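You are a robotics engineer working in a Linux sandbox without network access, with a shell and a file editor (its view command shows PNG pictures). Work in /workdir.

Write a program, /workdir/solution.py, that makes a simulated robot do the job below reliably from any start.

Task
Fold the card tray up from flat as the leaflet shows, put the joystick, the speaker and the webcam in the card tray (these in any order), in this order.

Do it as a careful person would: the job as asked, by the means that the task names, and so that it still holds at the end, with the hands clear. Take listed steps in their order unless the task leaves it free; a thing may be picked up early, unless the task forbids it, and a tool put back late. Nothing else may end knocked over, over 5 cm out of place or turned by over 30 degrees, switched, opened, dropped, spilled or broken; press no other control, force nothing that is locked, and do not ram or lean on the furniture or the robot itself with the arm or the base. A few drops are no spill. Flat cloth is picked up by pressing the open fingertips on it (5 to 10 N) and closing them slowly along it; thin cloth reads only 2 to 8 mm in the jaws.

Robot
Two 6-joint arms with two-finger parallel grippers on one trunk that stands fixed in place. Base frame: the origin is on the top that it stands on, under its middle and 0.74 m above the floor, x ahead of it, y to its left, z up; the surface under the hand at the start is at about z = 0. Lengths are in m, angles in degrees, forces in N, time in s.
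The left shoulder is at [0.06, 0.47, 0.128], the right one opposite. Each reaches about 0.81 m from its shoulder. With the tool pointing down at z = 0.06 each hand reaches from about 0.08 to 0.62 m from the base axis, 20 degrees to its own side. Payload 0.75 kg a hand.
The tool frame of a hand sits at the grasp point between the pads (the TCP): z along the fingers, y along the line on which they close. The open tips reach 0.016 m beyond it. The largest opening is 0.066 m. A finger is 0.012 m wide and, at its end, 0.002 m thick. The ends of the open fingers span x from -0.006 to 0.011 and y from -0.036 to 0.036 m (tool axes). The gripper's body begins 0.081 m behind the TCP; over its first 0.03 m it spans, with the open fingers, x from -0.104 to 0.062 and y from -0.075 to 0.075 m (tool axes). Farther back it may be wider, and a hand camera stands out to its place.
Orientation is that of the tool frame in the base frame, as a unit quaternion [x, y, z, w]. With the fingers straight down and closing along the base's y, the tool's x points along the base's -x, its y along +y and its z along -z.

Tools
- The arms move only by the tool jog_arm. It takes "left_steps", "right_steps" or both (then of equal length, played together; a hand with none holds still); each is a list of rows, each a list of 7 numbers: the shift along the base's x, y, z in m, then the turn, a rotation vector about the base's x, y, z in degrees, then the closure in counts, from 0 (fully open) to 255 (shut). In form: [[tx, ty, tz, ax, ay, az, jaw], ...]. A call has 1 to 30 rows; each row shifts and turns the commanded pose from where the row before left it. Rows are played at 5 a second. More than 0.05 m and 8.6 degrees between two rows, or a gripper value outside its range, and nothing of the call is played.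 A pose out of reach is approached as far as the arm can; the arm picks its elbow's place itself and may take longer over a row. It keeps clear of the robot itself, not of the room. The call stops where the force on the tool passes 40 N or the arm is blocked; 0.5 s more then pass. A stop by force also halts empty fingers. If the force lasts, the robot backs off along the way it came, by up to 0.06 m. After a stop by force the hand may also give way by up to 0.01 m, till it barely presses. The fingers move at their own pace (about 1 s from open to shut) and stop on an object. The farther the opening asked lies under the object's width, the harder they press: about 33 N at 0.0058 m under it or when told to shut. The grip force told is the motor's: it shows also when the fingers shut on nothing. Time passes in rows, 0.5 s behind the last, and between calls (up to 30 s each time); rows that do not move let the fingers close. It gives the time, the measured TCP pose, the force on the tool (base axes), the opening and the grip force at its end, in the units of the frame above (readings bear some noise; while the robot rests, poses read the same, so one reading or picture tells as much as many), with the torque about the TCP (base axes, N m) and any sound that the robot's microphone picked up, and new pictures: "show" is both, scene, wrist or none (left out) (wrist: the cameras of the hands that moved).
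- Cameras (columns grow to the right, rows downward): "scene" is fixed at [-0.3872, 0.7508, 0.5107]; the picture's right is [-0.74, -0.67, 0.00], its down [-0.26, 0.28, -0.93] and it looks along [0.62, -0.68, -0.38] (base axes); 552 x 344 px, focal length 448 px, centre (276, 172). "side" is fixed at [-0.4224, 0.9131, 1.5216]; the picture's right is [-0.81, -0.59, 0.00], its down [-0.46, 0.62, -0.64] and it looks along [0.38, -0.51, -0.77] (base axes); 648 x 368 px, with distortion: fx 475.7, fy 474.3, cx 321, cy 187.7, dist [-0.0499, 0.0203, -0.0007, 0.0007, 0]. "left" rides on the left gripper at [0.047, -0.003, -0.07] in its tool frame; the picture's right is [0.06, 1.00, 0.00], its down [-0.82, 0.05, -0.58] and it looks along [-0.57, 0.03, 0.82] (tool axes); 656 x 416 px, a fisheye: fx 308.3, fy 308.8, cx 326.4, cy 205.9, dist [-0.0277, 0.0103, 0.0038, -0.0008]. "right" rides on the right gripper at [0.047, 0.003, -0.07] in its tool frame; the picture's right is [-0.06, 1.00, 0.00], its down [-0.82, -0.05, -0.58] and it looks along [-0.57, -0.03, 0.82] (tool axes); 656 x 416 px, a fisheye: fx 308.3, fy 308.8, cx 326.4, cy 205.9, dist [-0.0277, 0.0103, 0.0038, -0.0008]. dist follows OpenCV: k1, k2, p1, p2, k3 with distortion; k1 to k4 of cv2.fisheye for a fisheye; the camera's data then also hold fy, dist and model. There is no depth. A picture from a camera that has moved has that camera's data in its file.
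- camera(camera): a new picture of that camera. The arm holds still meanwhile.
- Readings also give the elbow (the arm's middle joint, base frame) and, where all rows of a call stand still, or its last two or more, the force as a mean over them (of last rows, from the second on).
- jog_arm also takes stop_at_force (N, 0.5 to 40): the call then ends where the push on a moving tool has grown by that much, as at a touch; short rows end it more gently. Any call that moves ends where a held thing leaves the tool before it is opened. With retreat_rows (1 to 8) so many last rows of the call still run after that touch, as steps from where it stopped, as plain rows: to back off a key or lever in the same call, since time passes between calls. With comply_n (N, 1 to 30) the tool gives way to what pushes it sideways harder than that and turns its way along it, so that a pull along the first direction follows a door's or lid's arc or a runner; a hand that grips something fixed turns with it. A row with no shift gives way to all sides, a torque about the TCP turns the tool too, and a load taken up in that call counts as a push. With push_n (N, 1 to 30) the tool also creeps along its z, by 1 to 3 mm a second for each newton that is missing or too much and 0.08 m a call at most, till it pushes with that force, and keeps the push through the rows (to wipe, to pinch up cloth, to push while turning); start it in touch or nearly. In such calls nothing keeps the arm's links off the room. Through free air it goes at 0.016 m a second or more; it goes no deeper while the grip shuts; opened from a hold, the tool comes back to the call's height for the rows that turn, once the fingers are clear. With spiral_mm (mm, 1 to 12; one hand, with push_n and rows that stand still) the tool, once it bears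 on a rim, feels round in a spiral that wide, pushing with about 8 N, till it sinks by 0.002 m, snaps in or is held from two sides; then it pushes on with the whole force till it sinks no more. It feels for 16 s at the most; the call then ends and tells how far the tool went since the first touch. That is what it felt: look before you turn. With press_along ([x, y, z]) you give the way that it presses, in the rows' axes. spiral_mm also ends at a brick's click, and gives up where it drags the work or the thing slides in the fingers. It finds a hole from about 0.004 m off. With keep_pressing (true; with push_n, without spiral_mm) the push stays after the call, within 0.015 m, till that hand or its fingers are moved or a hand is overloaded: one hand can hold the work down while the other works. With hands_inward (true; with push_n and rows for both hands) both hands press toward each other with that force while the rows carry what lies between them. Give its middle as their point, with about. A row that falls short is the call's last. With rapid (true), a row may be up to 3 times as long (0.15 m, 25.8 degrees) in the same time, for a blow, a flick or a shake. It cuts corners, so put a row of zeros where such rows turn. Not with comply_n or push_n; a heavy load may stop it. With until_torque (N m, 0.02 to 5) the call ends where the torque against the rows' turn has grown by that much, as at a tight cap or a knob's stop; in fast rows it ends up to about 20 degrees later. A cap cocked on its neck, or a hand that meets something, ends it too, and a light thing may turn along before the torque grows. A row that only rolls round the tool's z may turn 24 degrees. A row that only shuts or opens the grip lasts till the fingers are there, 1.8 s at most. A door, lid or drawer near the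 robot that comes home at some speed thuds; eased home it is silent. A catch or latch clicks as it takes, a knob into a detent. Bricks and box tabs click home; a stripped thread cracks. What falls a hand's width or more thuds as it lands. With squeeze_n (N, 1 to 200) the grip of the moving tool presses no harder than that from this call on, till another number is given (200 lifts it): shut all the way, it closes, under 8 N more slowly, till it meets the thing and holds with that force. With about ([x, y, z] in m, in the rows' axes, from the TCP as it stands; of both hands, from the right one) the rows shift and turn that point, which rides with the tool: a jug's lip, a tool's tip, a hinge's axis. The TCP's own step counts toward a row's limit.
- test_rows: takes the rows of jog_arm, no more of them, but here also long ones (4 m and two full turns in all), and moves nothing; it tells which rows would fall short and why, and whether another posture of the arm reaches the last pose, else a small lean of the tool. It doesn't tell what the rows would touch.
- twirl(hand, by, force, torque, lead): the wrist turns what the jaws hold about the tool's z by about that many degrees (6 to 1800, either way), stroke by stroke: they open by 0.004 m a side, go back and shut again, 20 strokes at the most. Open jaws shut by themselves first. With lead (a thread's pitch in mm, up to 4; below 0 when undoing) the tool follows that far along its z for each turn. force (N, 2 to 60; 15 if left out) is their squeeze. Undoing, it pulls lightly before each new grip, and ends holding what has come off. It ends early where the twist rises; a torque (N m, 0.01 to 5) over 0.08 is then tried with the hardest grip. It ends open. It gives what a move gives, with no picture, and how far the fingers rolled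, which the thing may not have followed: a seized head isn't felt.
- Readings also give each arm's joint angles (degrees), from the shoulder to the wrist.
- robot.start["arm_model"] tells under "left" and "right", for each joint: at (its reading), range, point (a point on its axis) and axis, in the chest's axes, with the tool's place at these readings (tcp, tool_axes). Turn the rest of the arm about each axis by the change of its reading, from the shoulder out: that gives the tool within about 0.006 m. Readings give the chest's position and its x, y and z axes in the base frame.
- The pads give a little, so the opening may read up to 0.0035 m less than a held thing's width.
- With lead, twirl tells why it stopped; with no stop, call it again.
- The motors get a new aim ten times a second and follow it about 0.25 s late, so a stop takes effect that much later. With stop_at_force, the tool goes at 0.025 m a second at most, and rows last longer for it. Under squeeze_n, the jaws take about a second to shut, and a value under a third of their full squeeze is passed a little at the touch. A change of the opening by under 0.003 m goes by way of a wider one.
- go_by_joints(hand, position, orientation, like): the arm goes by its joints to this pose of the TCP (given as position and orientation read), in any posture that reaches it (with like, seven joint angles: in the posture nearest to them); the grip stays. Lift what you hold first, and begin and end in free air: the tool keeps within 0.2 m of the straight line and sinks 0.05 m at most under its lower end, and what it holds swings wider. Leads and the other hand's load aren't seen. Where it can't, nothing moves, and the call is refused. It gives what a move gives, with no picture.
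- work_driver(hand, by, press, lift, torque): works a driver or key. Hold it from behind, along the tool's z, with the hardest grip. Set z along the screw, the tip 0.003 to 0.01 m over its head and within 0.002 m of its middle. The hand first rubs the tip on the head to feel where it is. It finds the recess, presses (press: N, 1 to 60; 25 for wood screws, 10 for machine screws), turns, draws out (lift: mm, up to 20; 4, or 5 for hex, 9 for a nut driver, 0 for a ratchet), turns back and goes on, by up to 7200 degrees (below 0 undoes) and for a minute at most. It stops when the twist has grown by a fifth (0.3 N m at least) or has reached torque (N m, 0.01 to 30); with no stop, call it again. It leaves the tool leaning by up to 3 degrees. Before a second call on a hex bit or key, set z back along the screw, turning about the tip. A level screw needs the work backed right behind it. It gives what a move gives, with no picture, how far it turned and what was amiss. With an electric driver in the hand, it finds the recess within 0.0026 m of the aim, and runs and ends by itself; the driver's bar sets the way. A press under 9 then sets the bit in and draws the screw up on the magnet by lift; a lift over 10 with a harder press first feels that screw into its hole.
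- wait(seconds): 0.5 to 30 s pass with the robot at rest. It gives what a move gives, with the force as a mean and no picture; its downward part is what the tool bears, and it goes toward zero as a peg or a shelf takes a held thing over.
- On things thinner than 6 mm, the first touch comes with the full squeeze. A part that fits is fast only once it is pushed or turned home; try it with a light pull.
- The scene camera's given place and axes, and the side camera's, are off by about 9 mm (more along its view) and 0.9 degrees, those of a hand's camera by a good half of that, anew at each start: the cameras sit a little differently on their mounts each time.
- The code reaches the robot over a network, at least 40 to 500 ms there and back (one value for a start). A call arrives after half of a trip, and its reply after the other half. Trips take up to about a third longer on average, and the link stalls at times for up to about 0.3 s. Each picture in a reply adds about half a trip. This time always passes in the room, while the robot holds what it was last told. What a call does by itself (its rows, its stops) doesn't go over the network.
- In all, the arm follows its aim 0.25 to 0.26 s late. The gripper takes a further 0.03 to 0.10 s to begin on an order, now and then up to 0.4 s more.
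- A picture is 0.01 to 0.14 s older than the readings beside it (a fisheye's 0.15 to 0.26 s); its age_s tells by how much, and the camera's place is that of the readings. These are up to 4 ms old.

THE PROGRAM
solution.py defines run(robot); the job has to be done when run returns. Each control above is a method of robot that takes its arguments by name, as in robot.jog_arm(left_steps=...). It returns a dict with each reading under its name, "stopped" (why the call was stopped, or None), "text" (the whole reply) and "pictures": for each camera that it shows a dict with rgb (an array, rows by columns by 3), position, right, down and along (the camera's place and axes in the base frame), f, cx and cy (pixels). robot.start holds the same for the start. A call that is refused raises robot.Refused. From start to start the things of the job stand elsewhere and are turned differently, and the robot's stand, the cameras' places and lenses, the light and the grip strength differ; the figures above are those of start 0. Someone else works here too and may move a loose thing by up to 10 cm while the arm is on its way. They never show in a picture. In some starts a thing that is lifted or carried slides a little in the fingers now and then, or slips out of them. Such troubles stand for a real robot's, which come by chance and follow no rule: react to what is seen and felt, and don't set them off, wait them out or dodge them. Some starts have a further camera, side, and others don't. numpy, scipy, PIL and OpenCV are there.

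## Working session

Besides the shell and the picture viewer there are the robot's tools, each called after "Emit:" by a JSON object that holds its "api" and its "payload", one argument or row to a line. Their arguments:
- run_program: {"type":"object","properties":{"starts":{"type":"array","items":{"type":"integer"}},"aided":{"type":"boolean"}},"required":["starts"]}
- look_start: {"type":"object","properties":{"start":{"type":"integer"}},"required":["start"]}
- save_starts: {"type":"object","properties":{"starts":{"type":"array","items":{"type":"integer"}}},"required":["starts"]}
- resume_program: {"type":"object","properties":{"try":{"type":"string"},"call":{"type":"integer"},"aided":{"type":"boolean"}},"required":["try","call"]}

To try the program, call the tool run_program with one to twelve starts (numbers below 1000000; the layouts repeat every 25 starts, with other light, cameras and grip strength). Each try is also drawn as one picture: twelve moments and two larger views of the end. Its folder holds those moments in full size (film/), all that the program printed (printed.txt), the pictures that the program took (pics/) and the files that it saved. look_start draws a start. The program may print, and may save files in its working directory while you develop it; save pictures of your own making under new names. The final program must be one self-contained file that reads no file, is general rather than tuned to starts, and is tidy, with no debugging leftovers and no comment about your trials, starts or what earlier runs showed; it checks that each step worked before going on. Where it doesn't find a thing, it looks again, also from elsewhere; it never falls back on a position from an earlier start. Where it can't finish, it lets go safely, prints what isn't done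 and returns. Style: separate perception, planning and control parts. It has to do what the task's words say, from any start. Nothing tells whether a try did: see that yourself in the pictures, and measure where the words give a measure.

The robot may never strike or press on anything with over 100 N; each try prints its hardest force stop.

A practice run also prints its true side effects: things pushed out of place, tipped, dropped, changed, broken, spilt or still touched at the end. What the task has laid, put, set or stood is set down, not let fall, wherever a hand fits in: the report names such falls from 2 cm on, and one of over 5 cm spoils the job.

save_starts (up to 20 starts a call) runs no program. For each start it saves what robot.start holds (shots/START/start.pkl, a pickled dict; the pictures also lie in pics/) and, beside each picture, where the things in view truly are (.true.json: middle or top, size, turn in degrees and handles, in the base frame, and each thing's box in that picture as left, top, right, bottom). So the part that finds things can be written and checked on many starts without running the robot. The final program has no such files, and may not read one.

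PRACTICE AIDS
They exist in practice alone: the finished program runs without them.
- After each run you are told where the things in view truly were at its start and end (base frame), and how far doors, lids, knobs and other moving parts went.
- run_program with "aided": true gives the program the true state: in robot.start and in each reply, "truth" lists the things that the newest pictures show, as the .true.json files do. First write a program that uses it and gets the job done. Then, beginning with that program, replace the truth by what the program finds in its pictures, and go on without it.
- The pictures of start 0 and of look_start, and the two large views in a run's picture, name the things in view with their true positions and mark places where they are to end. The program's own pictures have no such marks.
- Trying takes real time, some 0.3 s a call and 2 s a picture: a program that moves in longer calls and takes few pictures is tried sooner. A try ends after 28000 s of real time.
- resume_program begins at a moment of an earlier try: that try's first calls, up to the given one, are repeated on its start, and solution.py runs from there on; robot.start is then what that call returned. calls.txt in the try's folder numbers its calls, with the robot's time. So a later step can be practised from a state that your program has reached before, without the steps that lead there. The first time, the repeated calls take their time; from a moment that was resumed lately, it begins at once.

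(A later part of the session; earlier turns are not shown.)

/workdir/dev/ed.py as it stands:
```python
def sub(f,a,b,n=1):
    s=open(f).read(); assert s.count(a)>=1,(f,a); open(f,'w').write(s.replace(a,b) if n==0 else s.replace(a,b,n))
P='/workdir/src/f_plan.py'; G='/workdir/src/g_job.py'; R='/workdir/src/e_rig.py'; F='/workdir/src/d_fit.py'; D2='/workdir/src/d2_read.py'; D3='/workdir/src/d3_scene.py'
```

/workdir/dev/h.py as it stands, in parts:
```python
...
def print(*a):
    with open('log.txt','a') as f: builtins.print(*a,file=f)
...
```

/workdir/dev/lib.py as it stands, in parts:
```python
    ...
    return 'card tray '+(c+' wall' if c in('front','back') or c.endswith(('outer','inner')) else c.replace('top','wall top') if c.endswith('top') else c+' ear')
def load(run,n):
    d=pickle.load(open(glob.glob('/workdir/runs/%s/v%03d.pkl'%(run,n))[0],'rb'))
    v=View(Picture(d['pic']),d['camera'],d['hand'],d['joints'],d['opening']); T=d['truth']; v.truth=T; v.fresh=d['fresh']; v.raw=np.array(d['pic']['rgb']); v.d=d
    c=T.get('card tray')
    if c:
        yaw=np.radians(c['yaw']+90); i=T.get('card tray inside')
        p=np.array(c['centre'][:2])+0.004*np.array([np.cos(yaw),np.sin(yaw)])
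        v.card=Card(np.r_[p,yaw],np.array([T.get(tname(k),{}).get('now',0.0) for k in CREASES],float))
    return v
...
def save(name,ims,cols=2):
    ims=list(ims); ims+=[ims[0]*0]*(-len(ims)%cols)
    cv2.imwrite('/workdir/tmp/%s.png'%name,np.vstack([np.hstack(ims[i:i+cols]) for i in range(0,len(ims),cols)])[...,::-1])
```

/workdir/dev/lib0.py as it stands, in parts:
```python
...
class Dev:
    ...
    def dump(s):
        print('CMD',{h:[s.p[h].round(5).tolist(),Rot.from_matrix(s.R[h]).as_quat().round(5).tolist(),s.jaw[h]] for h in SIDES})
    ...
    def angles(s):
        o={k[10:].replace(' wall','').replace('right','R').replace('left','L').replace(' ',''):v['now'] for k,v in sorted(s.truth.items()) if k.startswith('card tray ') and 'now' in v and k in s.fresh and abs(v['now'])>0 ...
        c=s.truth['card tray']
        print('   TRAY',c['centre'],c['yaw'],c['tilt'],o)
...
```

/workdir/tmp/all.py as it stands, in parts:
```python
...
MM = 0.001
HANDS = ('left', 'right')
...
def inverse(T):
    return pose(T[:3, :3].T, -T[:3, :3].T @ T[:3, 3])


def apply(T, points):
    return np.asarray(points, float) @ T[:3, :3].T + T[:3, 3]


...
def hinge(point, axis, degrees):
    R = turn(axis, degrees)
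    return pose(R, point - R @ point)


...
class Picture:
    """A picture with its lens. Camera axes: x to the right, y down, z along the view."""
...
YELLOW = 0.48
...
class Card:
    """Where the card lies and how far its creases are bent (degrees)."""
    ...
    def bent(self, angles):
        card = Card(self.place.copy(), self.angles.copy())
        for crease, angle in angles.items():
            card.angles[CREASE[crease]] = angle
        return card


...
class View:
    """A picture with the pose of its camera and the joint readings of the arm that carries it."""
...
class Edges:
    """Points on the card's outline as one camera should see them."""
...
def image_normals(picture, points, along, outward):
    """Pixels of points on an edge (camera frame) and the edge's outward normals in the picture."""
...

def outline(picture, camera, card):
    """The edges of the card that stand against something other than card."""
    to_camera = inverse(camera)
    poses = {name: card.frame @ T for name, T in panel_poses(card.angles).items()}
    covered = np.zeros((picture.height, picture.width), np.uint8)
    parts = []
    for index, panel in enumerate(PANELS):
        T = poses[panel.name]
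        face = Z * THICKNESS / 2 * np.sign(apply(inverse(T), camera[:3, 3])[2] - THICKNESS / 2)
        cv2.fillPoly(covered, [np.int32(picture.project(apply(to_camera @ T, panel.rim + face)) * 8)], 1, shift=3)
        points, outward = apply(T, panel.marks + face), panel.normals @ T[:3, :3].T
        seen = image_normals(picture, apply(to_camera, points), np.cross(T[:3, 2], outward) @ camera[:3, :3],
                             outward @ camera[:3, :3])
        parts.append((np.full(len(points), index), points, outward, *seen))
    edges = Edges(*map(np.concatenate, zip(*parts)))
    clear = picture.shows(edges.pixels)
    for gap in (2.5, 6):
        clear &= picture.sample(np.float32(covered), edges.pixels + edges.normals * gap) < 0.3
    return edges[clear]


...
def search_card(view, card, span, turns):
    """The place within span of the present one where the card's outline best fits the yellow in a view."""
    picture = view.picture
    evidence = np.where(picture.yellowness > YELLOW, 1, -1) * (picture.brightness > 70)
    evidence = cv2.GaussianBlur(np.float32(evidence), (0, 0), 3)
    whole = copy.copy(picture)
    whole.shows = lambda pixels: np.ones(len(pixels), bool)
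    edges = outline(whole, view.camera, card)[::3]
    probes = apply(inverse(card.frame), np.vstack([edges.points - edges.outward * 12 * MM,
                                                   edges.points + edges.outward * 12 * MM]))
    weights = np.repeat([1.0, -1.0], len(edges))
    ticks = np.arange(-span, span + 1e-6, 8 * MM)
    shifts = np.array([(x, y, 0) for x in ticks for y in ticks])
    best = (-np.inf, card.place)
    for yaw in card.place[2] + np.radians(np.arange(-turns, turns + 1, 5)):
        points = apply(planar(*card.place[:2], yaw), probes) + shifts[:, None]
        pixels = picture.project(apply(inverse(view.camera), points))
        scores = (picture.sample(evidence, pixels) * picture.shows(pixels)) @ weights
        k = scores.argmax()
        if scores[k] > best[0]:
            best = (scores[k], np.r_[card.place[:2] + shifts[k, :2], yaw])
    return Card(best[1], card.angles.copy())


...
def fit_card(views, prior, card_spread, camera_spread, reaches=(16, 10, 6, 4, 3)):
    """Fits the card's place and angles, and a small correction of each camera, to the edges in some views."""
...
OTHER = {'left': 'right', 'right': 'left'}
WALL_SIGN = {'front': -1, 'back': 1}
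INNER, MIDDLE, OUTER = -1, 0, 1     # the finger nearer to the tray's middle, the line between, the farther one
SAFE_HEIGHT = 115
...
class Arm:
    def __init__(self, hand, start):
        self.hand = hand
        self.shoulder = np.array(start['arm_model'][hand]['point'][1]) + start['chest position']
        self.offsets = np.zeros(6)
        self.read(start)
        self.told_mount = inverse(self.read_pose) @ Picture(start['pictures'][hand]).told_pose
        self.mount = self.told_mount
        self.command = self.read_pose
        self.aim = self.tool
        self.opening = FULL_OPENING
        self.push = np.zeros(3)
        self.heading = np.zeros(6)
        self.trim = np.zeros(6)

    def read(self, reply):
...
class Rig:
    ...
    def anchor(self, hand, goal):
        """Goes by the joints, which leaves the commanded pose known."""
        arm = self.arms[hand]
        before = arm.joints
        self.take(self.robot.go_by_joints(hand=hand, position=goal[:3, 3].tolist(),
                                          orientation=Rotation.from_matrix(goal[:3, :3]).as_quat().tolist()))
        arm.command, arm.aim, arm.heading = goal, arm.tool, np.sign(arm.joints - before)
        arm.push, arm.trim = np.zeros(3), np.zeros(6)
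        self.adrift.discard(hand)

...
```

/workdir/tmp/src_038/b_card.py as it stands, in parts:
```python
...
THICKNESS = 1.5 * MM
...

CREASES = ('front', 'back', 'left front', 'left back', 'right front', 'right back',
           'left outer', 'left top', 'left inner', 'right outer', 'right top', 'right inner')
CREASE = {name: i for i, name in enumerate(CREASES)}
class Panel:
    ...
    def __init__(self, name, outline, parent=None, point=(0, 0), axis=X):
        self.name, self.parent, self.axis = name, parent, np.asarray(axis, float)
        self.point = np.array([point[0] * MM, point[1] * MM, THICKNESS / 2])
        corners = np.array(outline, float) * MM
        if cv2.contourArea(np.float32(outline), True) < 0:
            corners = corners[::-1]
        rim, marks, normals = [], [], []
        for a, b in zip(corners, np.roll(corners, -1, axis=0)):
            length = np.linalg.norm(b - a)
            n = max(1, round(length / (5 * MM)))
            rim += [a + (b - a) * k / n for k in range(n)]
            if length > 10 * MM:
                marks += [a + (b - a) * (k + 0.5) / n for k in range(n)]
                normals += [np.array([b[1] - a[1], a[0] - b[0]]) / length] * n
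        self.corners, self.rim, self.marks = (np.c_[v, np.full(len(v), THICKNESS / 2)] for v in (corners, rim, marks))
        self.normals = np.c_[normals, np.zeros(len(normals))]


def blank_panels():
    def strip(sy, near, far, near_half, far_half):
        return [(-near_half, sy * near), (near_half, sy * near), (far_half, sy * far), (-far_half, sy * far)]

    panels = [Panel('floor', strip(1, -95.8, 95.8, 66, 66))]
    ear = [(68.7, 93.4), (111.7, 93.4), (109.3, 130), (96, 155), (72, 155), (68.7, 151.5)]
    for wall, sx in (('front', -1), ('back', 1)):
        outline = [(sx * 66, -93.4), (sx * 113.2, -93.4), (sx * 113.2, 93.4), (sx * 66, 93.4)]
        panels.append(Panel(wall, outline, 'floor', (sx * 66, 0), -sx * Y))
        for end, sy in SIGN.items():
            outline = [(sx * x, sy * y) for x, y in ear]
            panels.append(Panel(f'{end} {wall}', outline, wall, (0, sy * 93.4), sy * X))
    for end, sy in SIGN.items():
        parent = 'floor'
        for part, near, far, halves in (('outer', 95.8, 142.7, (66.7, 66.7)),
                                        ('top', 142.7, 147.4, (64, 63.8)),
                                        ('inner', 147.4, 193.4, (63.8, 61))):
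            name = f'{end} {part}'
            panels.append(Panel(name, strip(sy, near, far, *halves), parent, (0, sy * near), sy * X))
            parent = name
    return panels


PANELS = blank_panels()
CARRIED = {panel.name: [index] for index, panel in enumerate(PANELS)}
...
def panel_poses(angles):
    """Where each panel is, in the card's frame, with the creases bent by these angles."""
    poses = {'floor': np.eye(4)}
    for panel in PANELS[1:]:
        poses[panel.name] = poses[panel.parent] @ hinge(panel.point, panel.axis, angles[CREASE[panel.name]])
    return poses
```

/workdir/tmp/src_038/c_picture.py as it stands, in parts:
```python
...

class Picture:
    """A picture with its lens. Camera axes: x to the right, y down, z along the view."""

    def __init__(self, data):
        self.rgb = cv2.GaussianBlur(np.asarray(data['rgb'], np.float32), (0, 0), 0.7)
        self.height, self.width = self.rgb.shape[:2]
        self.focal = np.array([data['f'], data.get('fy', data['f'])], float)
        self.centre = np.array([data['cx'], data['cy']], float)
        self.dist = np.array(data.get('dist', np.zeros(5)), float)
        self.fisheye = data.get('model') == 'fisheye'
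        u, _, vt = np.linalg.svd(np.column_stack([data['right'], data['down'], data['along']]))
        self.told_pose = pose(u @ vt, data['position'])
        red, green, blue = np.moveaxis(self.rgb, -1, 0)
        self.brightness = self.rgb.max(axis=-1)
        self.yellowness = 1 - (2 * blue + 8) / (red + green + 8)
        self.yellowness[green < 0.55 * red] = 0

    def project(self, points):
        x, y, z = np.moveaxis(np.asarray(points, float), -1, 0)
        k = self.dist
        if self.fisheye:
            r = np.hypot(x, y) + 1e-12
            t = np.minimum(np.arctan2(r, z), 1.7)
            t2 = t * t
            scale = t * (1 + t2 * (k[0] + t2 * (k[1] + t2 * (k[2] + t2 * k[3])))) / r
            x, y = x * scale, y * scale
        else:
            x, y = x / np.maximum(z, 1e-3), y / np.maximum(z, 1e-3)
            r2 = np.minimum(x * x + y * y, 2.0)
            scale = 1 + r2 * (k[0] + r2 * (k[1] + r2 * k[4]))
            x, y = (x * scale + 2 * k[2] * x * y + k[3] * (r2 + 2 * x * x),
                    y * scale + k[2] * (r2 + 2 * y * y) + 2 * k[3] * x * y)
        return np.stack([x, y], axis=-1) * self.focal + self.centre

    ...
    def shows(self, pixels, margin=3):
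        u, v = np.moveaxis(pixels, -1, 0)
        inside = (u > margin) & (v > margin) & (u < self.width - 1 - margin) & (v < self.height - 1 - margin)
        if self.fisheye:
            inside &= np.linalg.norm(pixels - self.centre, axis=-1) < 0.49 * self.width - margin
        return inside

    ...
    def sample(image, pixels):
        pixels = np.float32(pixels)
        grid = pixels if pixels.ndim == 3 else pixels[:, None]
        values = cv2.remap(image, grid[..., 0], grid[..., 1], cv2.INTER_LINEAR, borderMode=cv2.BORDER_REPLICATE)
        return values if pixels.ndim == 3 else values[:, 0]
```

Emit:
{"api": "run_program", "payload": {
  "starts": [15],
  "aided": true
}}

```text
start 15: the program ran to its end; ended at 27 s after 145 calls; force stops 0; side effects: none; picture: runs/040_start15/film.png
truly, at the start (base frame, m): card tray middle [0.137, -0.043, 0.001], turned -93.0 degrees; joystick middle [0.287, -0.361, 0.02], turned 87.0 degrees; card tray inside top [0.141, -0.043, 0.002], turned -93.0 degrees; speaker middle [0.223, -0.357, 0.014], turned 87.0 degrees; webcam middle [0.155, -0.353, 0.018], turned 87.0 degrees; purple plug middle [0.536, 0.459, 0.007], turned 90.0 degrees; yellow plug middle [0.538, 0.517, 0.007], turned 90.0 degrees; purple plug middle [0.536, 0.401, 0.007], turned 90.0 degrees; kit parts tray middle [0.227, -0.357, 0.006], turned 87.0 degrees; yellow plug middle [0.538, 0.575, 0.007], turned 90.0 degrees; wiring chart middle [0.286, 0.72, 0.133], turned 90.0 degrees; white plug middle [0.536, 0.633, 0.007], turned 90.0 degrees; purple lead middle [0.648, 0.43, 0.003]; white plug middle [0.536, 0.691, 0.007], turned 90.0 degrees; yellow lead middle [0.648, 0.546, 0.003]; folding leaflet middle [0.414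, -0.068, 0.133], turned -89.0 degrees
truly, at the end (base frame, m): card tray middle [0.137, -0.043, 0.001], turned -93.0 degrees; joystick middle [0.287, -0.361, 0.02], turned 87.0 degrees; card tray inside top [0.141, -0.043, 0.002], turned -93.0 degrees; speaker middle [0.223, -0.357, 0.014], turned 87.0 degrees; webcam middle [0.155, -0.353, 0.018], turned 87.0 degrees; card tray right inner wall middle [0.127, -0.213, 0.001], turned to 0.0 degrees (shut 90.0, open 0.0); card tray right back ear middle [0.217, -0.17, 0.001], turned to 0.0 degrees (shut 90.0, open 0.0); card tray right wall top middle [0.128, -0.188, 0.001], turned to 0.0 degrees (shut 90.0, open 0.0); kit parts tray middle [0.227, -0.357, 0.006], turned 87.0 degrees; card tray right outer wall middle [0.13, -0.162, 0.001], turned to 0.0 degrees (shut 90.0, open 0.0); card tray right front ear middle [0.042, -0.16, 0.001], turned to 0.0 degrees (shut 90.0, open 0.0); card tray back wall middle [0.226, -0.048, 0.001], turned to 0.0 degrees (shut 90.0, open 0.0); folding leaflet middle [0.414, -0.068, 0.133], turned -89.0 degrees; card tray front wall middle [0.047, -0.037, 0.001], turned to 0.0 degrees (shut 90.0, open 0.0); purple plug middle [0.536, 0.459, 0.007], turned 90.0 degrees; yellow plug middle [0.538, 0.517, 0.007], turned 90.0 degrees
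truly, parts that move: card tray right inner wall turns from 90 (shut) to 0 (open) degrees: 0 at the start, 0 to 0 on the way, 0 at the end; card tray right back ear turns from 90 (shut) to 0 (open) degrees: 0 at the start, 0 to 0 on the way, 0 at the end; card tray right wall top turns from 90 (shut) to 0 (open) degrees: 0 at the start, 0 to 0 on the way, 0 at the end; card tray right outer wall turns from 90 (shut) to 0 (open) degrees: 0 at the start, 0 to 0 on the way, 0 at the end; card tray right front ear turns from 90 (shut) to 0 (open) degrees: 0 at the start, 0 to 0 on the way, 0 at the end; card tray back wall turns from 90 (shut) to 0 (open) degrees: 0 at the start, 0 to 0 on the way, 0 at the end; card tray front wall turns from 90 (shut) to 0 (open) degrees: 0 at the start, 0 to 0 on the way, 0 at the end
```

```bash
cd /workdir; cat runs/040_start15/log.txt | cut -c1-900
```

```text
['stopped', 'text', 'right hand would fall short', 'truth', 'pictures'] right hand would fall short: row 2, 3 (row 2: the arm would meet the robot's body; short by 0.011 m and 0.0 degrees; no clear posture reaches the last pose from here; it does with the tool turned by [-30.0, 0.0, -1.0] degrees about the base axes)
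['stopped', 'text', 'right hand would fall short', 'truth', 'pictures'] right hand would fall short: row 3 (row 3: the arm would meet the robot's body; short by 0.018 m and 0.0 degrees; no clear posture reaches the last pose from here; it does with the tool turned by [-11.0, -11.0, 0.0] degrees about the base axes)
0 (155 -353)  -90:11b  -45: ok    0:18b   45:24b   90:14b  135: ok
0 (183 -367)  -90:21b  -45: ok    0:34b   45: 4b   90:35b  135: 6p
0 (92 -316)  -90:36b  -45:11b    0: ok   45:37b   90:41b  135:14b
0 (38 -308)  -90:40b  -45:22b    0: ok   45:19b   90:40b  135:30b
0 (172 -361)  -90:42b  -45: ok    0:28b   45:13b   90:48b  135: 3p
0 (223 -357)  -90: ok  -45: ok    0: ok   45: ok   90: ok  135:10p
0 (32 -176)  -90: ok  -45: ok    0: ok   45: ok   90: ok  135: ok
0 (140 -400)  -90:27b  -45:26b    0:30b   45:30b   90:27b  135: 7p
-15 (155 -353)  -90:51b  -45: ok    0: ok   45:21b   90:17b  135:21b
-15 (183 -367)  -90: ok  -45: ok    0: ok   45: 5b   90:51b  135: 6p
-15 (92 -316)  -90:21b  -45: ok    0: ok   45:17b   90:51b  135:37b
-15 (38 -308)  -90:38b  -45: ok    0: ok   45: ok   90:38b  135:49b
-15 (172 -361)  -90:10b  -45: ok    0: ok   45:11b   90: 9b  135:30p
-15 (223 -357)  -90: ok  -45: ok    0: ok   45: ok   90: ok  135:10p
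-15 (32 -176)  -90: ok  -45: ok    0: ok   45: ok   90: ok  135: ok
-15 (140 -400)  -90:27b  -45:26b    0:30b   45:34b   90:49b  135: 6p
15 (155 -353)  -90:16b  -45:22b    0:44b   45:25b   90: 6b  135: ok
15 (183 -367)  -90:45b  -45: 4b    0:51b   45:52b   90: ok  135: 6p
15 (92 -316)  -90:48b  -45:31b    0:10b   45:47b   90:25b  135: ok
15 (38 -308)  -90:38b  -45:44b    0:10b   45:39b   90:38b  135: ok
15 (172 -361)  -90: 5b  -45: 4b    0:51b   45:14b   90:26b  135: 4p
15 (223 -357)  -90: ok  -45: ok    0: ok   45: ok   90: ok  135: 9p
15 (32 -176)  -90: ok  -45: ok    0: ok   45: ok   90: ok  135: ok
15 (140 -400)  -90:44b  -45:27b    0:31b   45:37b   90:26b  135: 7p
```

```bash
cd /workdir; cat > tmp/v2.py <<'E'
exec(open('/workdir/dev/lib.py').read())
ims=[]
for n in map(int,sys.argv[2:]):
    v=load(sys.argv[1],n); print(n,v.hand,v.card.angles.round())
    ims.append(cv2.resize(v.raw[:300,178:478],None,fx=1.5,fy=1.5,interpolation=cv2.INTER_CUBIC))
save('v',ims,4)
E
python3 tmp/v2.py 039_start12 39 40 47 48 50 51 53 54 57 58 60 61
```

```text
39 left [ 91.  87. -23.  -9. -23.  -9.  -0.   1.  18.  -0.   1.  16.]
40 right [ 91.  87. -23.  -9. -23.  -9.  -0.   1.  18.  -0.   1.  16.]
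47 left [85. 80. 82. 84. 86. 85.  0.  1. 17.  0.  1. 16.]
48 right [85. 80. 82. 84. 86. 85.  0.  1. 17.  0.  1. 16.]
50 left [85. 80. 82. 84. 86. 85.  0.  1. 17. 44.  1. 18.]
51 right [85. 80. 82. 84. 86. 85.  0.  1. 17. 44.  1. 18.]
53 left [85. 80. 82. 83. 86. 85.  0.  1. 17. 38. 38. 13.]
54 right [85. 80. 82. 83. 86. 85.  0.  1. 17. 38. 38. 13.]
57 left [89. 86. 82. 83. 90. 90.  0.  1. 17. 89. 89. 90.]
58 right [89. 86. 82. 83. 90. 90.  0.  1. 17. 89. 89. 90.]
60 left [88. 86. 85. 84. 90. 90. 44.  1. 20. 89. 89. 90.]
61 right [88. 86. 85. 84. 90. 90. 44.  1. 20. 89. 89. 90.]
```

View /workdir/tmp/v.png

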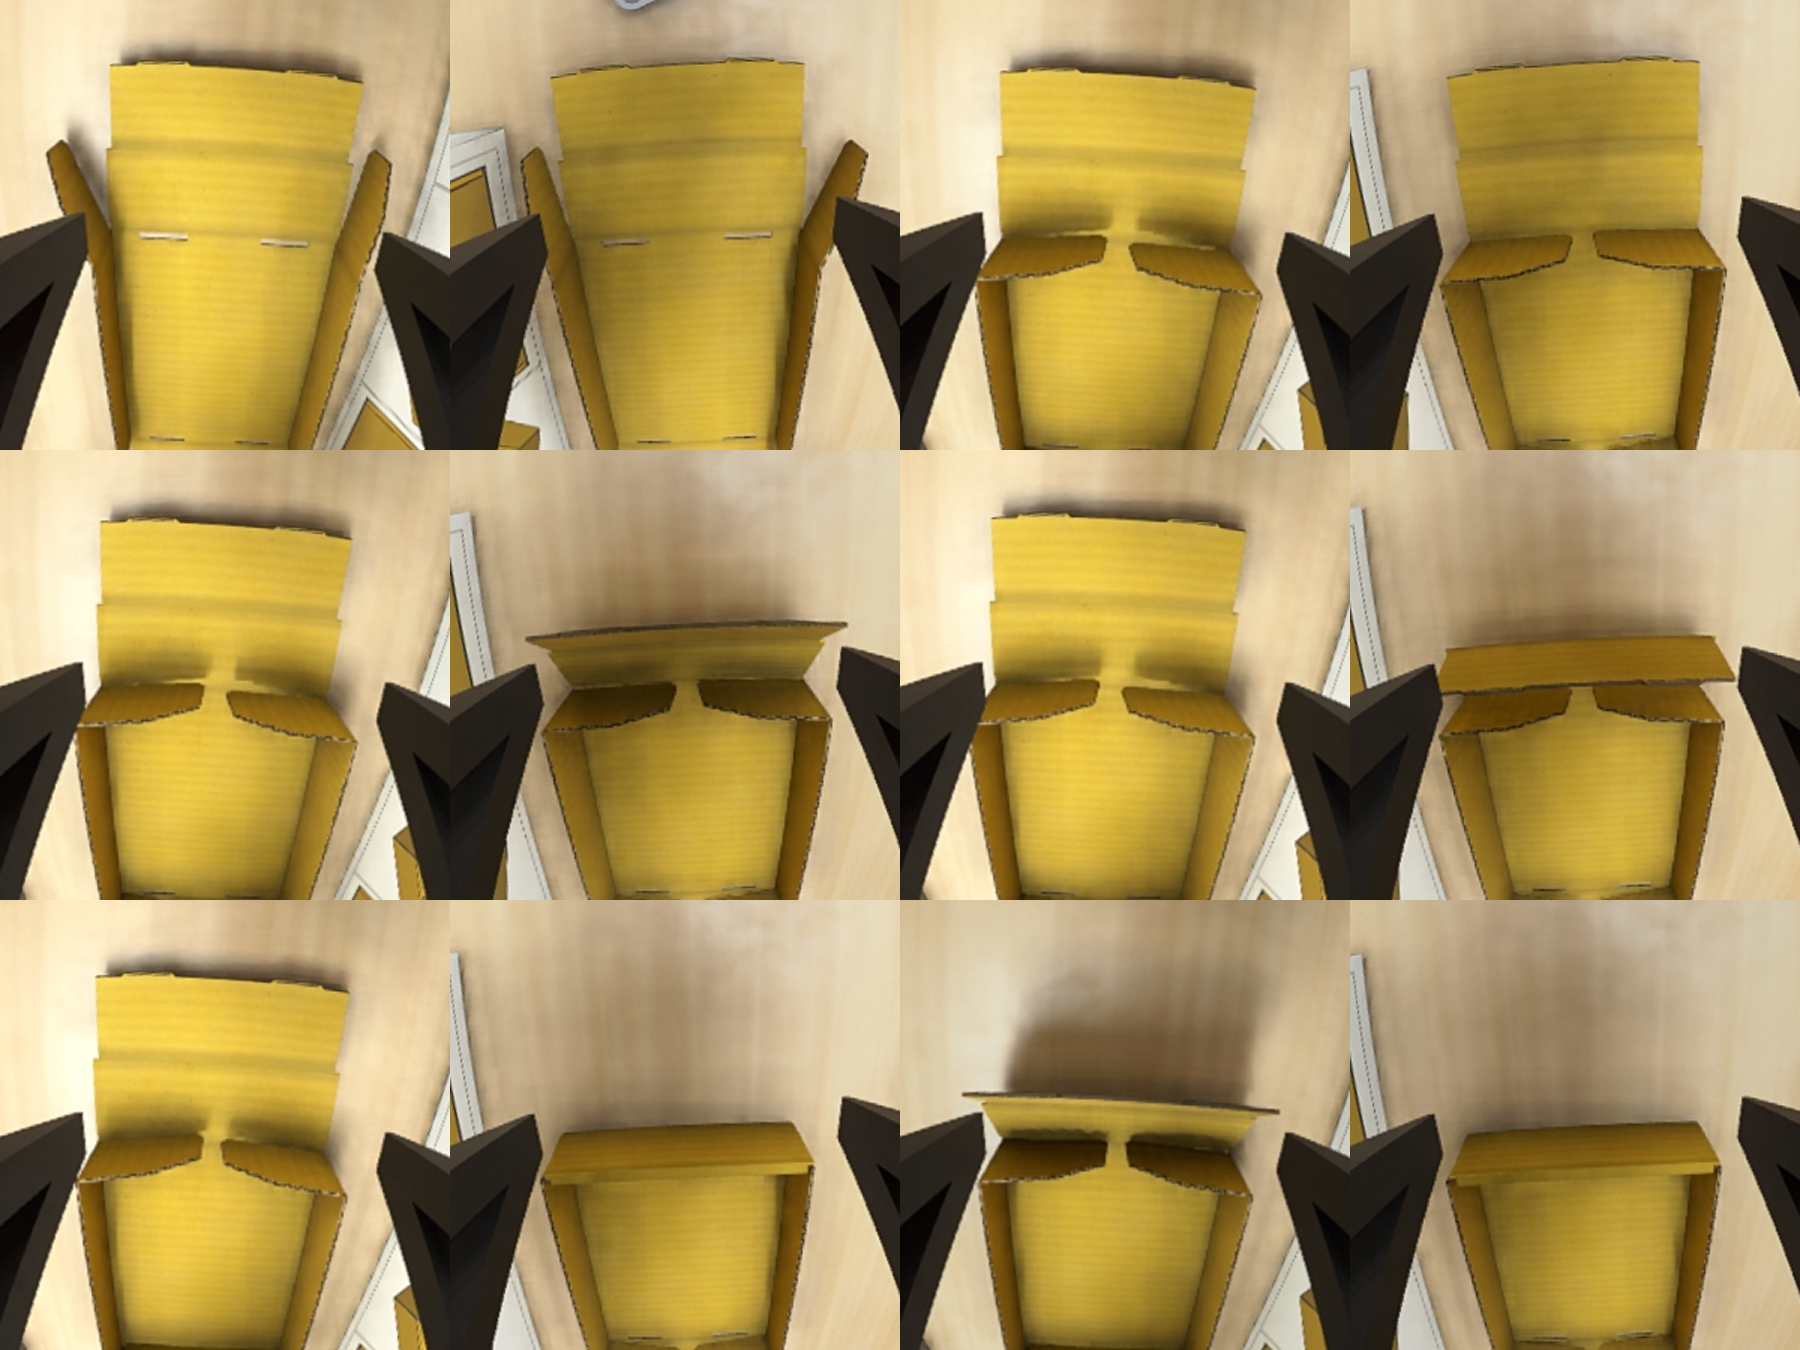

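```bash
cd /workdir; python3 - <<'E'
exec(open('/workdir/dev/ed.py').read())
C='/workdir/src/c_picture.py'
sub(C,'''        self.yellowness[green < 0.55 * red] = 0
''','''        self.yellowness[green < 0.55 * red] = 0
        dark = np.uint8((self.brightness < 75) & (self.yellowness < 0.45))
        self.hidden = cv2.dilate(cv2.morphologyEx(dark, cv2.MORPH_OPEN, np.ones((5, 5))), np.ones((5, 5))) > 0
        self.card_evidence = np.clip((self.yellowness - 0.53) / 0.08, -1, 1) * ~self.hidden
''')
sub(F,'''def outline(picture, camera, card):
    """The edges of the card that stand against something other than card."""
    to_camera = inverse(camera)
    poses = {name: card.frame @ T for name, T in panel_poses(card.angles).items()}
    covered = np.zeros((picture.height, picture.width), np.uint8)
    parts = []
    for index, panel in enumerate(PANELS):
        T = poses[panel.name]
        face = Z * THICKNESS / 2 * np.sign(apply(inverse(T), camera[:3, 3])[2] - THICKNESS / 2)
        cv2.fillPoly(covered, [np.int32(picture.project(apply(to_camera @ T, panel.rim + face)) * 8)], 1, shift=3)
        points, outward = apply(T, panel.marks + face), panel.normals @ T[:3, :3].T
        seen = image_normals(picture, apply(to_camera, points), np.cross(T[:3, 2], outward) @ camera[:3, :3],
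                             outward @ camera[:3, :3])
        parts.append((np.full(len(points), index), points, outward, *seen))
    edges = Edges(*map(np.concatenate, zip(*parts)))
    clear = picture.shows(edges.pixels)
    for gap in (2.5, 6):
        clear &= picture.sample(np.float32(covered), edges.pixels + edges.normals * gap) < 0.3
    return edges[clear]
''','''def panel_edges(picture, camera, card):
    """The edges of all the card's panels, and the pixels that the panels cover."""
    to_camera, frame, poses = inverse(camera), card.frame, panel_poses(card.angles)
    covered = np.zeros((picture.height, picture.width), np.float32)
    parts = []
    for index, panel in enumerate(PANELS):
        T = frame @ poses[panel.name]
        face = Z * THICKNESS / 2 * np.sign((camera[:3, 3] - T[:3, 3]) @ T[:3, 2] - THICKNESS / 2)
        cv2.fillPoly(covered, [np.int32(picture.project(apply(to_camera @ T, panel.rim + face)) * 8)], 1, shift=3)
        parts.append((np.full(len(panel.marks), index), apply(T, panel.marks + face), panel.normals @ T[:3, :3].T,
                      panel.tangents @ T[:3, :3].T))
    panels, points, outward, along = map(np.concatenate, zip(*parts))
    seen = image_normals(picture, apply(to_camera, points), along @ camera[:3, :3], outward @ camera[:3, :3])
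    return Edges(panels, points, outward, *seen), covered


def outline(picture, camera, card):
    """The edges of the card that stand against something other than card."""
    edges, covered = panel_edges(picture, camera, card)
    clear = picture.shows(edges.pixels)
    for gap in (2.5, 6):
        clear &= picture.sample(covered, edges.pixels + edges.normals * gap) < 0.3
    return edges[clear]
''')
sub('/workdir/src/b_card.py',"""        self.normals = np.c_[normals, np.zeros(len(normals))]
""","""        self.normals = np.c_[normals, np.zeros(len(normals))]
        self.tangents = np.cross(Z, self.normals)
""")
sub(F,"""    evidence = np.where(picture.yellowness > YELLOW, 1, -1) * (picture.brightness > 70)
    evidence = cv2.GaussianBlur(np.float32(evidence), (0, 0), 3)
""","""    evidence = cv2.GaussianBlur(picture.card_evidence, (0, 0), 3)
""")
E
cat > tmp/pairs.py <<'E'
exec(open('/workdir/dev/lib.py').read())
def pairs(pat='03[6-9]_*'):
    out=[]
    for d in sorted(glob.glob('/workdir/runs/'+pat)):
        run=d.split('/')[-1]; fs=sorted(glob.glob(d+'/v*.pkl')); meta=[]
        for f in fs:
            x=pickle.load(open(f,'rb')); meta.append((int(f[-7:-4]),x['hand'],x['time'],x['camera'][2,3],x['opening']))
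        for a,b in zip(meta[10:],meta[11:]):
            if a[1]=='left' and b[1]=='right' and a[2]==b[2] and abs(a[3]-.235)<.02 and abs(b[3]-.235)<.02: out.append((run,a[0]))
    return out
if __name__=='__main__':
    P=pairs(); pickle.dump(P,open('/workdir/tmp/pairs.pkl','wb')); print(len(P))
    from collections import Counter; print(Counter(r for r,_ in P))
    # yellowness statistics
    for run,n in P[::9]:
        v=load(run,n); f=fit_card([v],v.card,np.r_[0.02,0.02,0.1,np.full(12,1e-3)],np.r_[[.001]*3,[.005]*3],(25,16,8,4,3))
        e,cov=panel_edges(v.picture,f.cameras[0],f.card); k=np.ones((5,5)); p=v.picture
        inn=(cv2.erode(cov,k)>0)&~p.hidden; out=(cv2.dilate(cov,np.ones((31,31)))>0)&~(cv2.dilate(cov,k)>0)&~p.hidden
        print(run,n,np.percentile(p.yellowness[inn],(1,5,50))*100,np.percentile(p.yellowness[out],(50,90,97))*100,f.matched,f.expected,np.percentile(p.brightness[p.hidden&(p.brightness>10)],(50,90)))
E
time python3 tmp/pairs.py
```

```text
451
Counter({'036_start0': 47, '038_start11': 35, '038_start12': 34, '038_start0': 30, '036_start7': 29, '037_start22': 28, '038_start7': 28, '039_start17': 28, '039_start15': 26, '036_start22': 23, '037_start7': 23, '039_start12': 21, '037_start12': 19, '036_start12': 18, '038_start1': 18, '037_start0': 16, '038_start17': 16, '039_start1': 12})
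036_start0 11 [14.8 59.7 65.1] [22.9 26.2 28. ] 161 228 [29.8 59.7]
036_start0 40 [56.8 61.2 66.4] [21.9 24.2 25.7] 223 255 [32.3 65.2]
036_start0 61 [56.4 60.9 66.5] [21.7 24.5 26.9] 185 213 [34.4 68.9]
036_start0 84 [58.  61.8 66.8] [21.6 25.1 26.6] 205 220 [28.8 64.1]
036_start0 105 [57.5 61.6 66.6] [21.6 25.2 26.7] 204 221 [30.6 66.6]
036_start0 126 [57.  61.3 66.2] [21.5 24.8 26.3] 204 218 [34.7 68.1]
036_start12 33 [54.6 61.5 66.1] [23.5 27.9 29. ] 193 242 [35.1 64.5]
036_start12 58 [58.4 61.8 66.6] [23.6 28.1 29.9] 215 229 [35.9 63.4]
036_start22 32 [55.7 62.3 66.5] [22.2 28.9 30.1] 188 222 [38.3 67.5]
036_start22 56 [58.7 62.7 67.8] [26.8 31.4 37.6] 188 216 [42.4 70.9]
036_start7 17 [33.3 62.6 67. ] [25.5 29.4 30.8] 164 228 [42.9 69. ]
036_start7 39 [56.4 63.3 67.7] [26.7 30.  31.5] 200 243 [39.1 64.1]
036_start7 60 [59.6 63.6 68.7] [27.8 31.5 34.3] 192 214 [38.7 67.2]
037_start0 11 [14.7 59.7 65.1] [22.9 26.2 28. ] 162 229 [29.7 60.1]
037_start0 40 [56.4 61.4 66.3] [21.8 25.2 26.9] 189 210 [31.  59.1]
037_start12 19 [54.4 60.6 65. ] [23.  27.8 29.5] 179 227 [39.5 67. ]
037_start12 47 [57.2 61.6 66.5] [24.7 29.3 30.6] 177 217 [35.  62.5]
037_start22 13 [26.3 61.7 66.4] [26.  29.5 30.3] 167 228 [39.5 68.4]
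037_start22 41 [58.7 62.7 67.5] [23.5 30.5 34.5] 221 250 [41.5 70. ]
037_start22 66 [59.1 63.2 68.3] [24.2 29.1 30.9] 201 221 [37.4 67. ]
037_start7 11 [49.3 63.  67.2] [25.5 29.1 30.8] 173 230 [40.9 68.9]
037_start7 36 [57.3 63.6 68.1] [27.  30.3 34.6] 216 240 [39.3 64.1]
037_start7 60 [59.2 63.3 68.4] [25.8 29.9 31.5] 185 215 [42.1 69.7]
038_start0 28 [54.6 60.7 65.2] [21.1 25.3 34.6] 190 235 [30.5 62.4]
038_start0 54 [57.  61.3 67.1] [21.2 28.6 33.1] 175 222 [28.9 54.7]
038_start0 79 [60.6 63.2 68.6] [23.3 28.9 31.6] 215 224 [31.7 57.4]
038_start1 19 [52.2 60.9 65.4] [24.6 28.4 29.3] 180 228 [36.2 64.1]
038_start1 43 [30.2 60.6 65.5] [24.6 28.4 29.2] 172 229 [36.1 65.5]
038_start11 17 [27.1 53.9 58.9] [11.6 15.2 16.5] 178 232 [35.9 71.9]
038_start11 45 [45.9 54.  59.7] [13.3 17.9 21.9] 192 236 [34.1 70.6]
038_start11 70 [50.5 54.9 60.6] [11.1 17.8 24. ] 194 226 [33.  68.2]
038_start11 92 [53.9 56.8 63.3] [11.5 17.7 20.8] 207 218 [34.5 68.5]
038_start12 23 [55.3 60.9 65.1] [23.4 27.4 29.7] 185 228 [37.4 64.9]
038_start12 50 [56.9 61.6 66.6] [23.7 30.1 34.5] 195 245 [35.9 64.1]
038_start12 79 [57.7 61.7 66.8] [23.5 29.2 34.5] 196 226 [36.5 67.1]
038_start12 99 [57.8 61.7 66.7] [25.1 31.8 35.9] 190 230 [37.3 66.5]
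038_start17 31 [37.6 64.5 69. ] [30.7 34.  35. ] 175 229 [28.8 61.2]
038_start17 49 [34.6 64.8 69.4] [31.3 34.5 35.7] 171 232 [26.2 60. ]
038_start7 33 [56.3 63.4 67.6] [24.4 29.9 31.7] 207 242 [38.6 61.9]
038_start7 71 [58.8 63.4 68.4] [27.  31.7 35. ] 180 215 [42.2 66.8]
038_start7 93 [59.  63.8 68.7] [28.6 33.  35.7] 176 215 [38.5 66.7]
039_start1 28 [54.  61.3 65.8] [24.6 29.  30.1] 185 224 [35.3 65. ]
039_start12 22 [54.8 61.1 65.5] [24.4 28.5 29.9] 196 237 [32.6 59.4]
039_start12 47 [57.1 61.8 66.9] [23.6 29.4 32.7] 180 214 [34. 61.]
039_start12 83 [-115.8    0.2   68.8] [24.6 29.9 32.8] 203 218 [39.1 68.1]
039_start15 39 [53.1 62.  66.7] [23.3 29.1 32.8] 189 257 [38.  67.4]
039_start15 65 [49.3 62.8 70.4] [23.9 39.1 41.9] 202 248 [36. 66.]
039_start17 15 [52.4 64.8 69.2] [30.6 33.2 34.5] 176 229 [27.8 59.4]
039_start17 45 [59.  65.5 70. ] [28.8 32.8 34.8] 192 224 [25.5 70.8]
039_start17 69 [61.8 65.7 71. ] [30.2 35.3 39.1] 176 222 [25.7 59.7]
039_start17 104 [-110.2   15.9   73.8] [31.2 34.  36.3] 196 215 [25.4 65.6]
real	0m16.229s
user	0m6.874s
sys	0m1.656s
```

```bash
cd /workdir; ls shots | wc -l; python3 - <<'E'
exec(open('/workdir/dev/lib.py').read())
o=[]
for d in sorted(glob.glob('/workdir/shots/*'),key=lambda s:int(s.split('/')[-1])):
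    st=pickle.load(open(d+'/start.pkl','rb'))
    for h in HANDS:
        p=Picture(st['pictures'][h]); m=(p.brightness>120)&(p.yellowness>0.03)&(p.yellowness<0.45); c=np.median(p.rgb[m],axis=0)
        o.append((np.median(p.yellowness[m])*100,c[1]/c[0]*100,c[0]))
o=np.array(o); print(np.sort(o[:,0]).round(),np.sort(o[:,1]).round(),np.sort(o[:,2]).round(),sep='\n')
E
```

```text
25
[ 9. 13. 15. 17. 18. 20. 21. 21. 22. 22. 23. 23. 23. 23. 24. 24. 24. 24. 24. 25. 25. 25. 26. 26. 26. 26. 26. 26. 26. 26. 26. 27. 27. 27. 27. 28. 28. 28. 28. 29. 29. 29. 30. 30. 30. 32. 34. 34. 35.
 36.]
[80. 81. 82. 83. 84. 85. 86. 86. 87. 87. 87. 87. 87. 88. 88. 88. 88. 88. 89. 89. 89. 89. 89. 89. 89. 89. 89. 90. 90. 90. 90. 90. 91. 91. 91. 91. 92. 92. 92. 92. 92. 92. 92. 93. 93. 93. 94. 94. 95.
 97.]
[167. 169. 170. 172. 179. 179. 182. 189. 190. 192. 194. 195. 196. 198. 199. 200. 201. 202. 203. 203. 208. 208. 210. 210. 211. 213. 213. 213. 214. 214. 215. 216. 216. 217. 217. 218. 220. 221. 221.
 225. 231. 232. 233. 234. 235. 240. 240. 241. 246. 254.]
```

```bash
cd /workdir; python3 - <<'E'
exec(open('/workdir/dev/ed.py').read())
C='/workdir/src/c_picture.py'
sub(C,'''class Picture:
    """A picture with its lens. Camera axes: x to the right, y down, z along the view."""

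    def __init__(self, data):
        self.rgb = cv2.GaussianBlur(np.asarray(data['rgb'], np.float32), (0, 0), 0.7)
''','''TABLE_COLOUR = np.array([215.0, 191.0, 152.0])


class Picture:
    """A picture with its lens. Camera axes: x to the right, y down, z along the view."""

    def __init__(self, data, gains=(1, 1, 1)):
        self.rgb = cv2.GaussianBlur(np.float32(np.asarray(data['rgb']) * gains), (0, 0), 0.7)
''')
sub(C,"(self.yellowness - 0.53) / 0.08","(self.yellowness - 0.51) / 0.08")
sub(C,'''    def project(self, points):''','''    def table_gains(self):
        """Gains that undo the camera's colour cast, from a picture that shows mostly table."""
        table = (self.brightness > 110) & (self.yellowness > 0.03) & (self.yellowness < 0.47)
        return TABLE_COLOUR / np.median(self.rgb[table], axis=0) if table.any() else np.ones(3)

    def project(self, points):''')
sub(R,"""        self.mount = self.told_mount
""","""        self.mount = self.told_mount
        self.gains = None
""")
sub(R,"""        arm = self.arms[hand]
        return View(Picture(self.reply['pictures'][hand]), arm.tool""","""        arm, data = self.arms[hand], self.reply['pictures'][hand]
        if arm.gains is None:
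            arm.gains = Picture(data).table_gains()
        return View(Picture(data, arm.gains), arm.tool""")
sub('/workdir/dev/lib.py',"""    v=View(Picture(d['pic']),""","""    if (run,d['hand']) not in GAINS: GAINS[run,d['hand']]=Picture(pickle.load(open(glob.glob('/workdir/runs/%s/v%03d.pkl'%(run,1+(d['hand']=='right')))[0],'rb'))['pic']).table_gains()
    v=View(Picture(d['pic'],GAINS[run,d['hand']]),""")
sub('/workdir/dev/lib.py',"def load(","GAINS={}\ndef load(")
E
cat > src/d2_read.py <<'E'


# ---------------------------------------------------------------------------
# Perception: how far the card is folded
# ---------------------------------------------------------------------------

CAMERA_SPREAD = np.array([1.5 * MM] * 3 + [0.006] * 3)
WALL_GUESSES = ((0, 0), (14, 0), (45, -5), (84, -10))       # of a long wall and its open ears
FLAP_GUESSES = ((0, 0, 0), (0, 1, 16), (20, 1, 18), (43, 2, 20), (36, 44, 12), (55, 45, 35), (70, 70, 65), (89, 89, 90))


class Reading:
    """A guess of the card fitted to some views, and how well the pictures bear it out."""

    def __init__(self, views, guess, reaches=(30, 18, 10, 5, 3)):
        spread = np.r_[0.02, 0.02, 0.1, np.interp(np.abs(guess.angles), (2, 10), (1, 5))]
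        for end in HANDS:
            spread[3 + CREASE[f'{end} inner']] = 5
        for wall in WALL_SIGN:
            spread[3 + CREASE[wall]] = 5
        fit = fit_card(views, guess, spread, CAMERA_SPREAD, reaches)
        self.views, self.card, self.cameras = views, fit.card, fit.cameras
        self.confirmed = self.refuted = self.cover = 0
        for view, camera in zip(views, fit.cameras):
            picture = view.picture
            edges = outline(picture, camera, fit.card)
            inside, outside = (picture.sample(picture.card_evidence, edges.pixels + edges.normals * gap)
                               for gap in (-2.2, 2.2))
            self.confirmed += np.count_nonzero((inside > 0) & (outside < 0))
            self.refuted += np.count_nonzero((inside < 0) | (outside > 0))
            self.cover += cover(picture, camera, fit.card)

    @property
    def score(self):
        return self.cover + self.confirmed - 2 * self.refuted

    @property
    def sound(self):
        return self.confirmed > 40 and self.refuted < 0.12 * self.confirmed


def cover(picture, camera, card):
    """How much more card than other things a picture shows where the card is taken to be."""
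    return float((panel_edges(picture, camera, card)[1] * picture.card_evidence).sum()) / 20


def ear_angle(view, camera, card, ear):
    """The angle at which an ear's cut edge lies along a sharp line in the picture, and its face on card."""
    picture, index = view.picture, CARRIED[ear][0]
    panel, poses = PANELS[index], panel_poses(card.angles)
    cut = panel.normals[:, 0] * np.sign(panel.corners[0, 0]) + panel.normals[:, 1] * np.sign(panel.corners[0, 1]) > 0.5
    face = (panel.marks + panel.corners.mean(axis=0)) / 2
    shade = np.log(picture.rgb[..., 1] + 10)
    angles, scores = np.arange(-50, 125, 1.5), []
    for angle in angles:
        T = inverse(camera) @ card.frame @ poses[panel.parent] @ hinge(panel.point, panel.axis, angle)
        pixels, normals = image_normals(picture, apply(T, panel.marks[cut]), panel.tangents[cut] @ T[:3, :3].T,
                                        panel.normals[cut] @ T[:3, :3].T)
        across = picture.sample(shade, pixels[:, None] + normals[:, None] * np.arange(-2, 2.1)[None, :, None])
        sharpness = np.minimum(np.abs(np.diff(across, axis=1)).sum(axis=1), 0.7)
        hidden = picture.sample(np.float32(picture.hidden), pixels) > 0
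        off_card = np.minimum(0, picture.sample(picture.card_evidence, picture.project(apply(T, face))))
        scores.append(np.where(hidden, 0.25, sharpness).mean() + off_card.mean())
    return angles[np.argmax(np.convolve(scores, (1, 2, 1), 'same'))], np.max(scores)


def with_ears(reading):
    """The card of a reading, with the ears that stand in sight measured by the camera on their side."""
    card = reading.card
    for view, camera in zip(reading.views, reading.cameras):
        for wall in WALL_SIGN:
            ear = f'{view.hand} {wall}'
            if card.angle(f'{view.hand} outer') > 62:
                card = card.bent({ear: 89})
            elif card.angle(wall) > 55:
                card = card.bent({ear: ear_angle(view, camera, card, ear)[0]})
    return card


def other_guesses():
    """For each part of the card, the ways in which it may be bent."""
    for wall in WALL_SIGN:
        yield [{wall: angle, **{f'{end} {wall}': ears for end in HANDS}} for angle, ears in WALL_GUESSES]
    for end in HANDS:
        yield [{f'{end} front': front, f'{end} back': back} for front in (-10, 84) for back in (-10, 84)]
        yield [dict(zip((f'{end} outer', f'{end} top', f'{end} inner'), angles)) for angles in FLAP_GUESSES]


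def best_of(readings):
    return max(readings, key=lambda reading: reading.score)


def read_card(views, guesses):
    """The card as the views of both hands show it. Where no guess fits, its place and folds are sought anew."""
    best = best_of(Reading(views, guess) for guess in guesses)
    best = best_of([best, Reading(views, with_ears(best), (8, 4, 3))])
    if not best.sound:
        best = best_of([best] + [Reading(views, search_card(view, guess, 0.13, 35)) for view in views for guess in guesses])
        for bends in other_guesses():
            if not best.sound:
                best = best_of([best] + [Reading(views, best.card.bent(angles)) for angles in bends])
    best = Reading(views, with_ears(best), (4, 3))
    return best
E
python3 - <<'E'
exec(open('/workdir/dev/ed.py').read())
sub(P,"WALL_SIGN = {'front': -1, 'back': 1}\n","")
sub('/workdir/src/b_card.py',"CREASES = (","WALL_SIGN = {'front': -1, 'back': 1}\nCREASES = (")
sub('/workdir/src/b_card.py',"for wall, sx in (('front', -1), ('back', 1)):","for wall, sx in WALL_SIGN.items():")
E
cat > tmp/t1.py <<'E'
exec(open('/workdir/dev/lib.py').read())
P=pickle.load(open('/workdir/tmp/pairs.pkl','rb')); rng=np.random.default_rng(0)
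# sound-ness and accuracy when started from the truth
E=[];t=time.time()
for run,n in P[::3]:
    vs=[load(run,n),load(run,n+1)]; c=vs[0].card
    if vs[0].truth['card tray']['tilt']>2: continue
    g=Card(c.place+rng.normal(size=3)*[.004,.004,.03],c.angles+rng.normal(size=12)*np.where(np.abs(c.angles)>8,4,0))
    r=Reading(vs,g); e=with_ears(r); r2=Reading(vs,e,(4,3)); d=r2.card.angles-c.angles
    fold=[d[7]+d[8],d[10]+d[11]]
    E.append(np.r_[(r2.card.place-c.place)*[1e3,1e3,57.3],d[:6],d[6],d[9],fold,r2.confirmed,r2.refuted])
    if not r2.sound or np.abs(E[-1][3:13]).max()>8: print(run,n,r2.confirmed,r2.refuted,c.angles.round(),d.round())
E=np.array(E); print(len(E),time.time()-t); print(E.mean(0)); print(E.std(0)); print(np.percentile(E[:,-1]/E[:,-2]*100,(50,90,99)))
E
python3 tmp/t1.py 2>&1 | cut -c1-190 | tail -60
```

```text
036_start0 77 415 13 [86. 86. 84. 81. 84. 84.  0. -0. -0. 52. 50. 62.] [-0. -0.  1.  2. 38. 38. -0. -0.  1.  0.  2.  1.]
036_start22 65 325 47 [82. 82. 83. 83. 81. 82.  0. -0. -0. 50. 44. 20.] [-1. -1. -2.  1. 40. 40.  1. -0. -1. -0.  0. -1.]
036_start7 77 468 1 [ 86.  85.  81.  80.  90.  90.   0.  -0.  -0.  90.  75. 104.] [ -1.  -1.   0.   1.  -1.  -0.   0.  -0.  -1.  -1. -16.  -3.]
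037_start0 31 448 59 [ 90.  87. -17.  -9. -17.  -9.   0.  -0.  -0.   0.  -0.  -0.] [-0. -1. -1. -1. -1. -1. -0. -0.  1. -0. -0. -1.]
037_start0 57 376 11 [85. 84. 80. 83. 83. 82.  0.  0. -0. 46. 62.  2.] [-0. -1.  3.  3. 21. 20.  0. -0. -1. -2. -3.  3.]
037_start7 69 352 34 [ 87.  84.  78.  83.  99. 100.   0.   0.  -0.  46.  66.   2.] [-0. -1.  1.  2. 14. 12.  0. -0. -1. -3.  1. -0.]
038_start0 37 429 70 [ 88.  87. -13.  -8. -13.  -8.   0.  -0.  -0.   0.  -0.  -0.] [-0. -1. -0. -1. -1. -0.  0. -0.  1. -0. -0. -0.]
038_start12 105 438 4 [85. 88. 80. 79. 90. 90.  0.  0. 19. 89. 89. 90.] [-0. -1.  2.  3. -0. -1.  0. -0. -2. -1. -4. -5.]
039_start1 37 420 51 [ 89.  85. -13.  -1. -13.  -1.   0.  -0.  -0.   0.  -0.  -0.] [-1. -1. -0. -0. -1. -0.  0. -0.  0.  0. -0. -0.]
039_start1 45 414 54 [ 88.  85. -13.  -1. -13.  -1.   0.   1.  19.  -0.   1.  20.] [-1. -1. -1. -0. -1. -0.  1.  0. -2.  1. -0. -2.]
039_start15 76 453 2 [88. 88. 90. 90. 90. 90. 89. 90. 89. 89. 90. 89.] [ 0.  0. -1. -2. -1. -1.  2.  6.  1.  1. -5. -4.]
151 68.65606737136841
[ -4.1  -0.7  -0.1  -0.1  -0.7   0.5   0.5   0.9   0.9   0.2   0.1   0.3   0.1 413.5  15.2]
[ 5.2  2.1  0.6  0.5  0.7  1.1  1.1  5.   4.9  0.5  0.5  1.7  2.9 31.3 15.9]
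[ 2.1  9.7 13.8]
```

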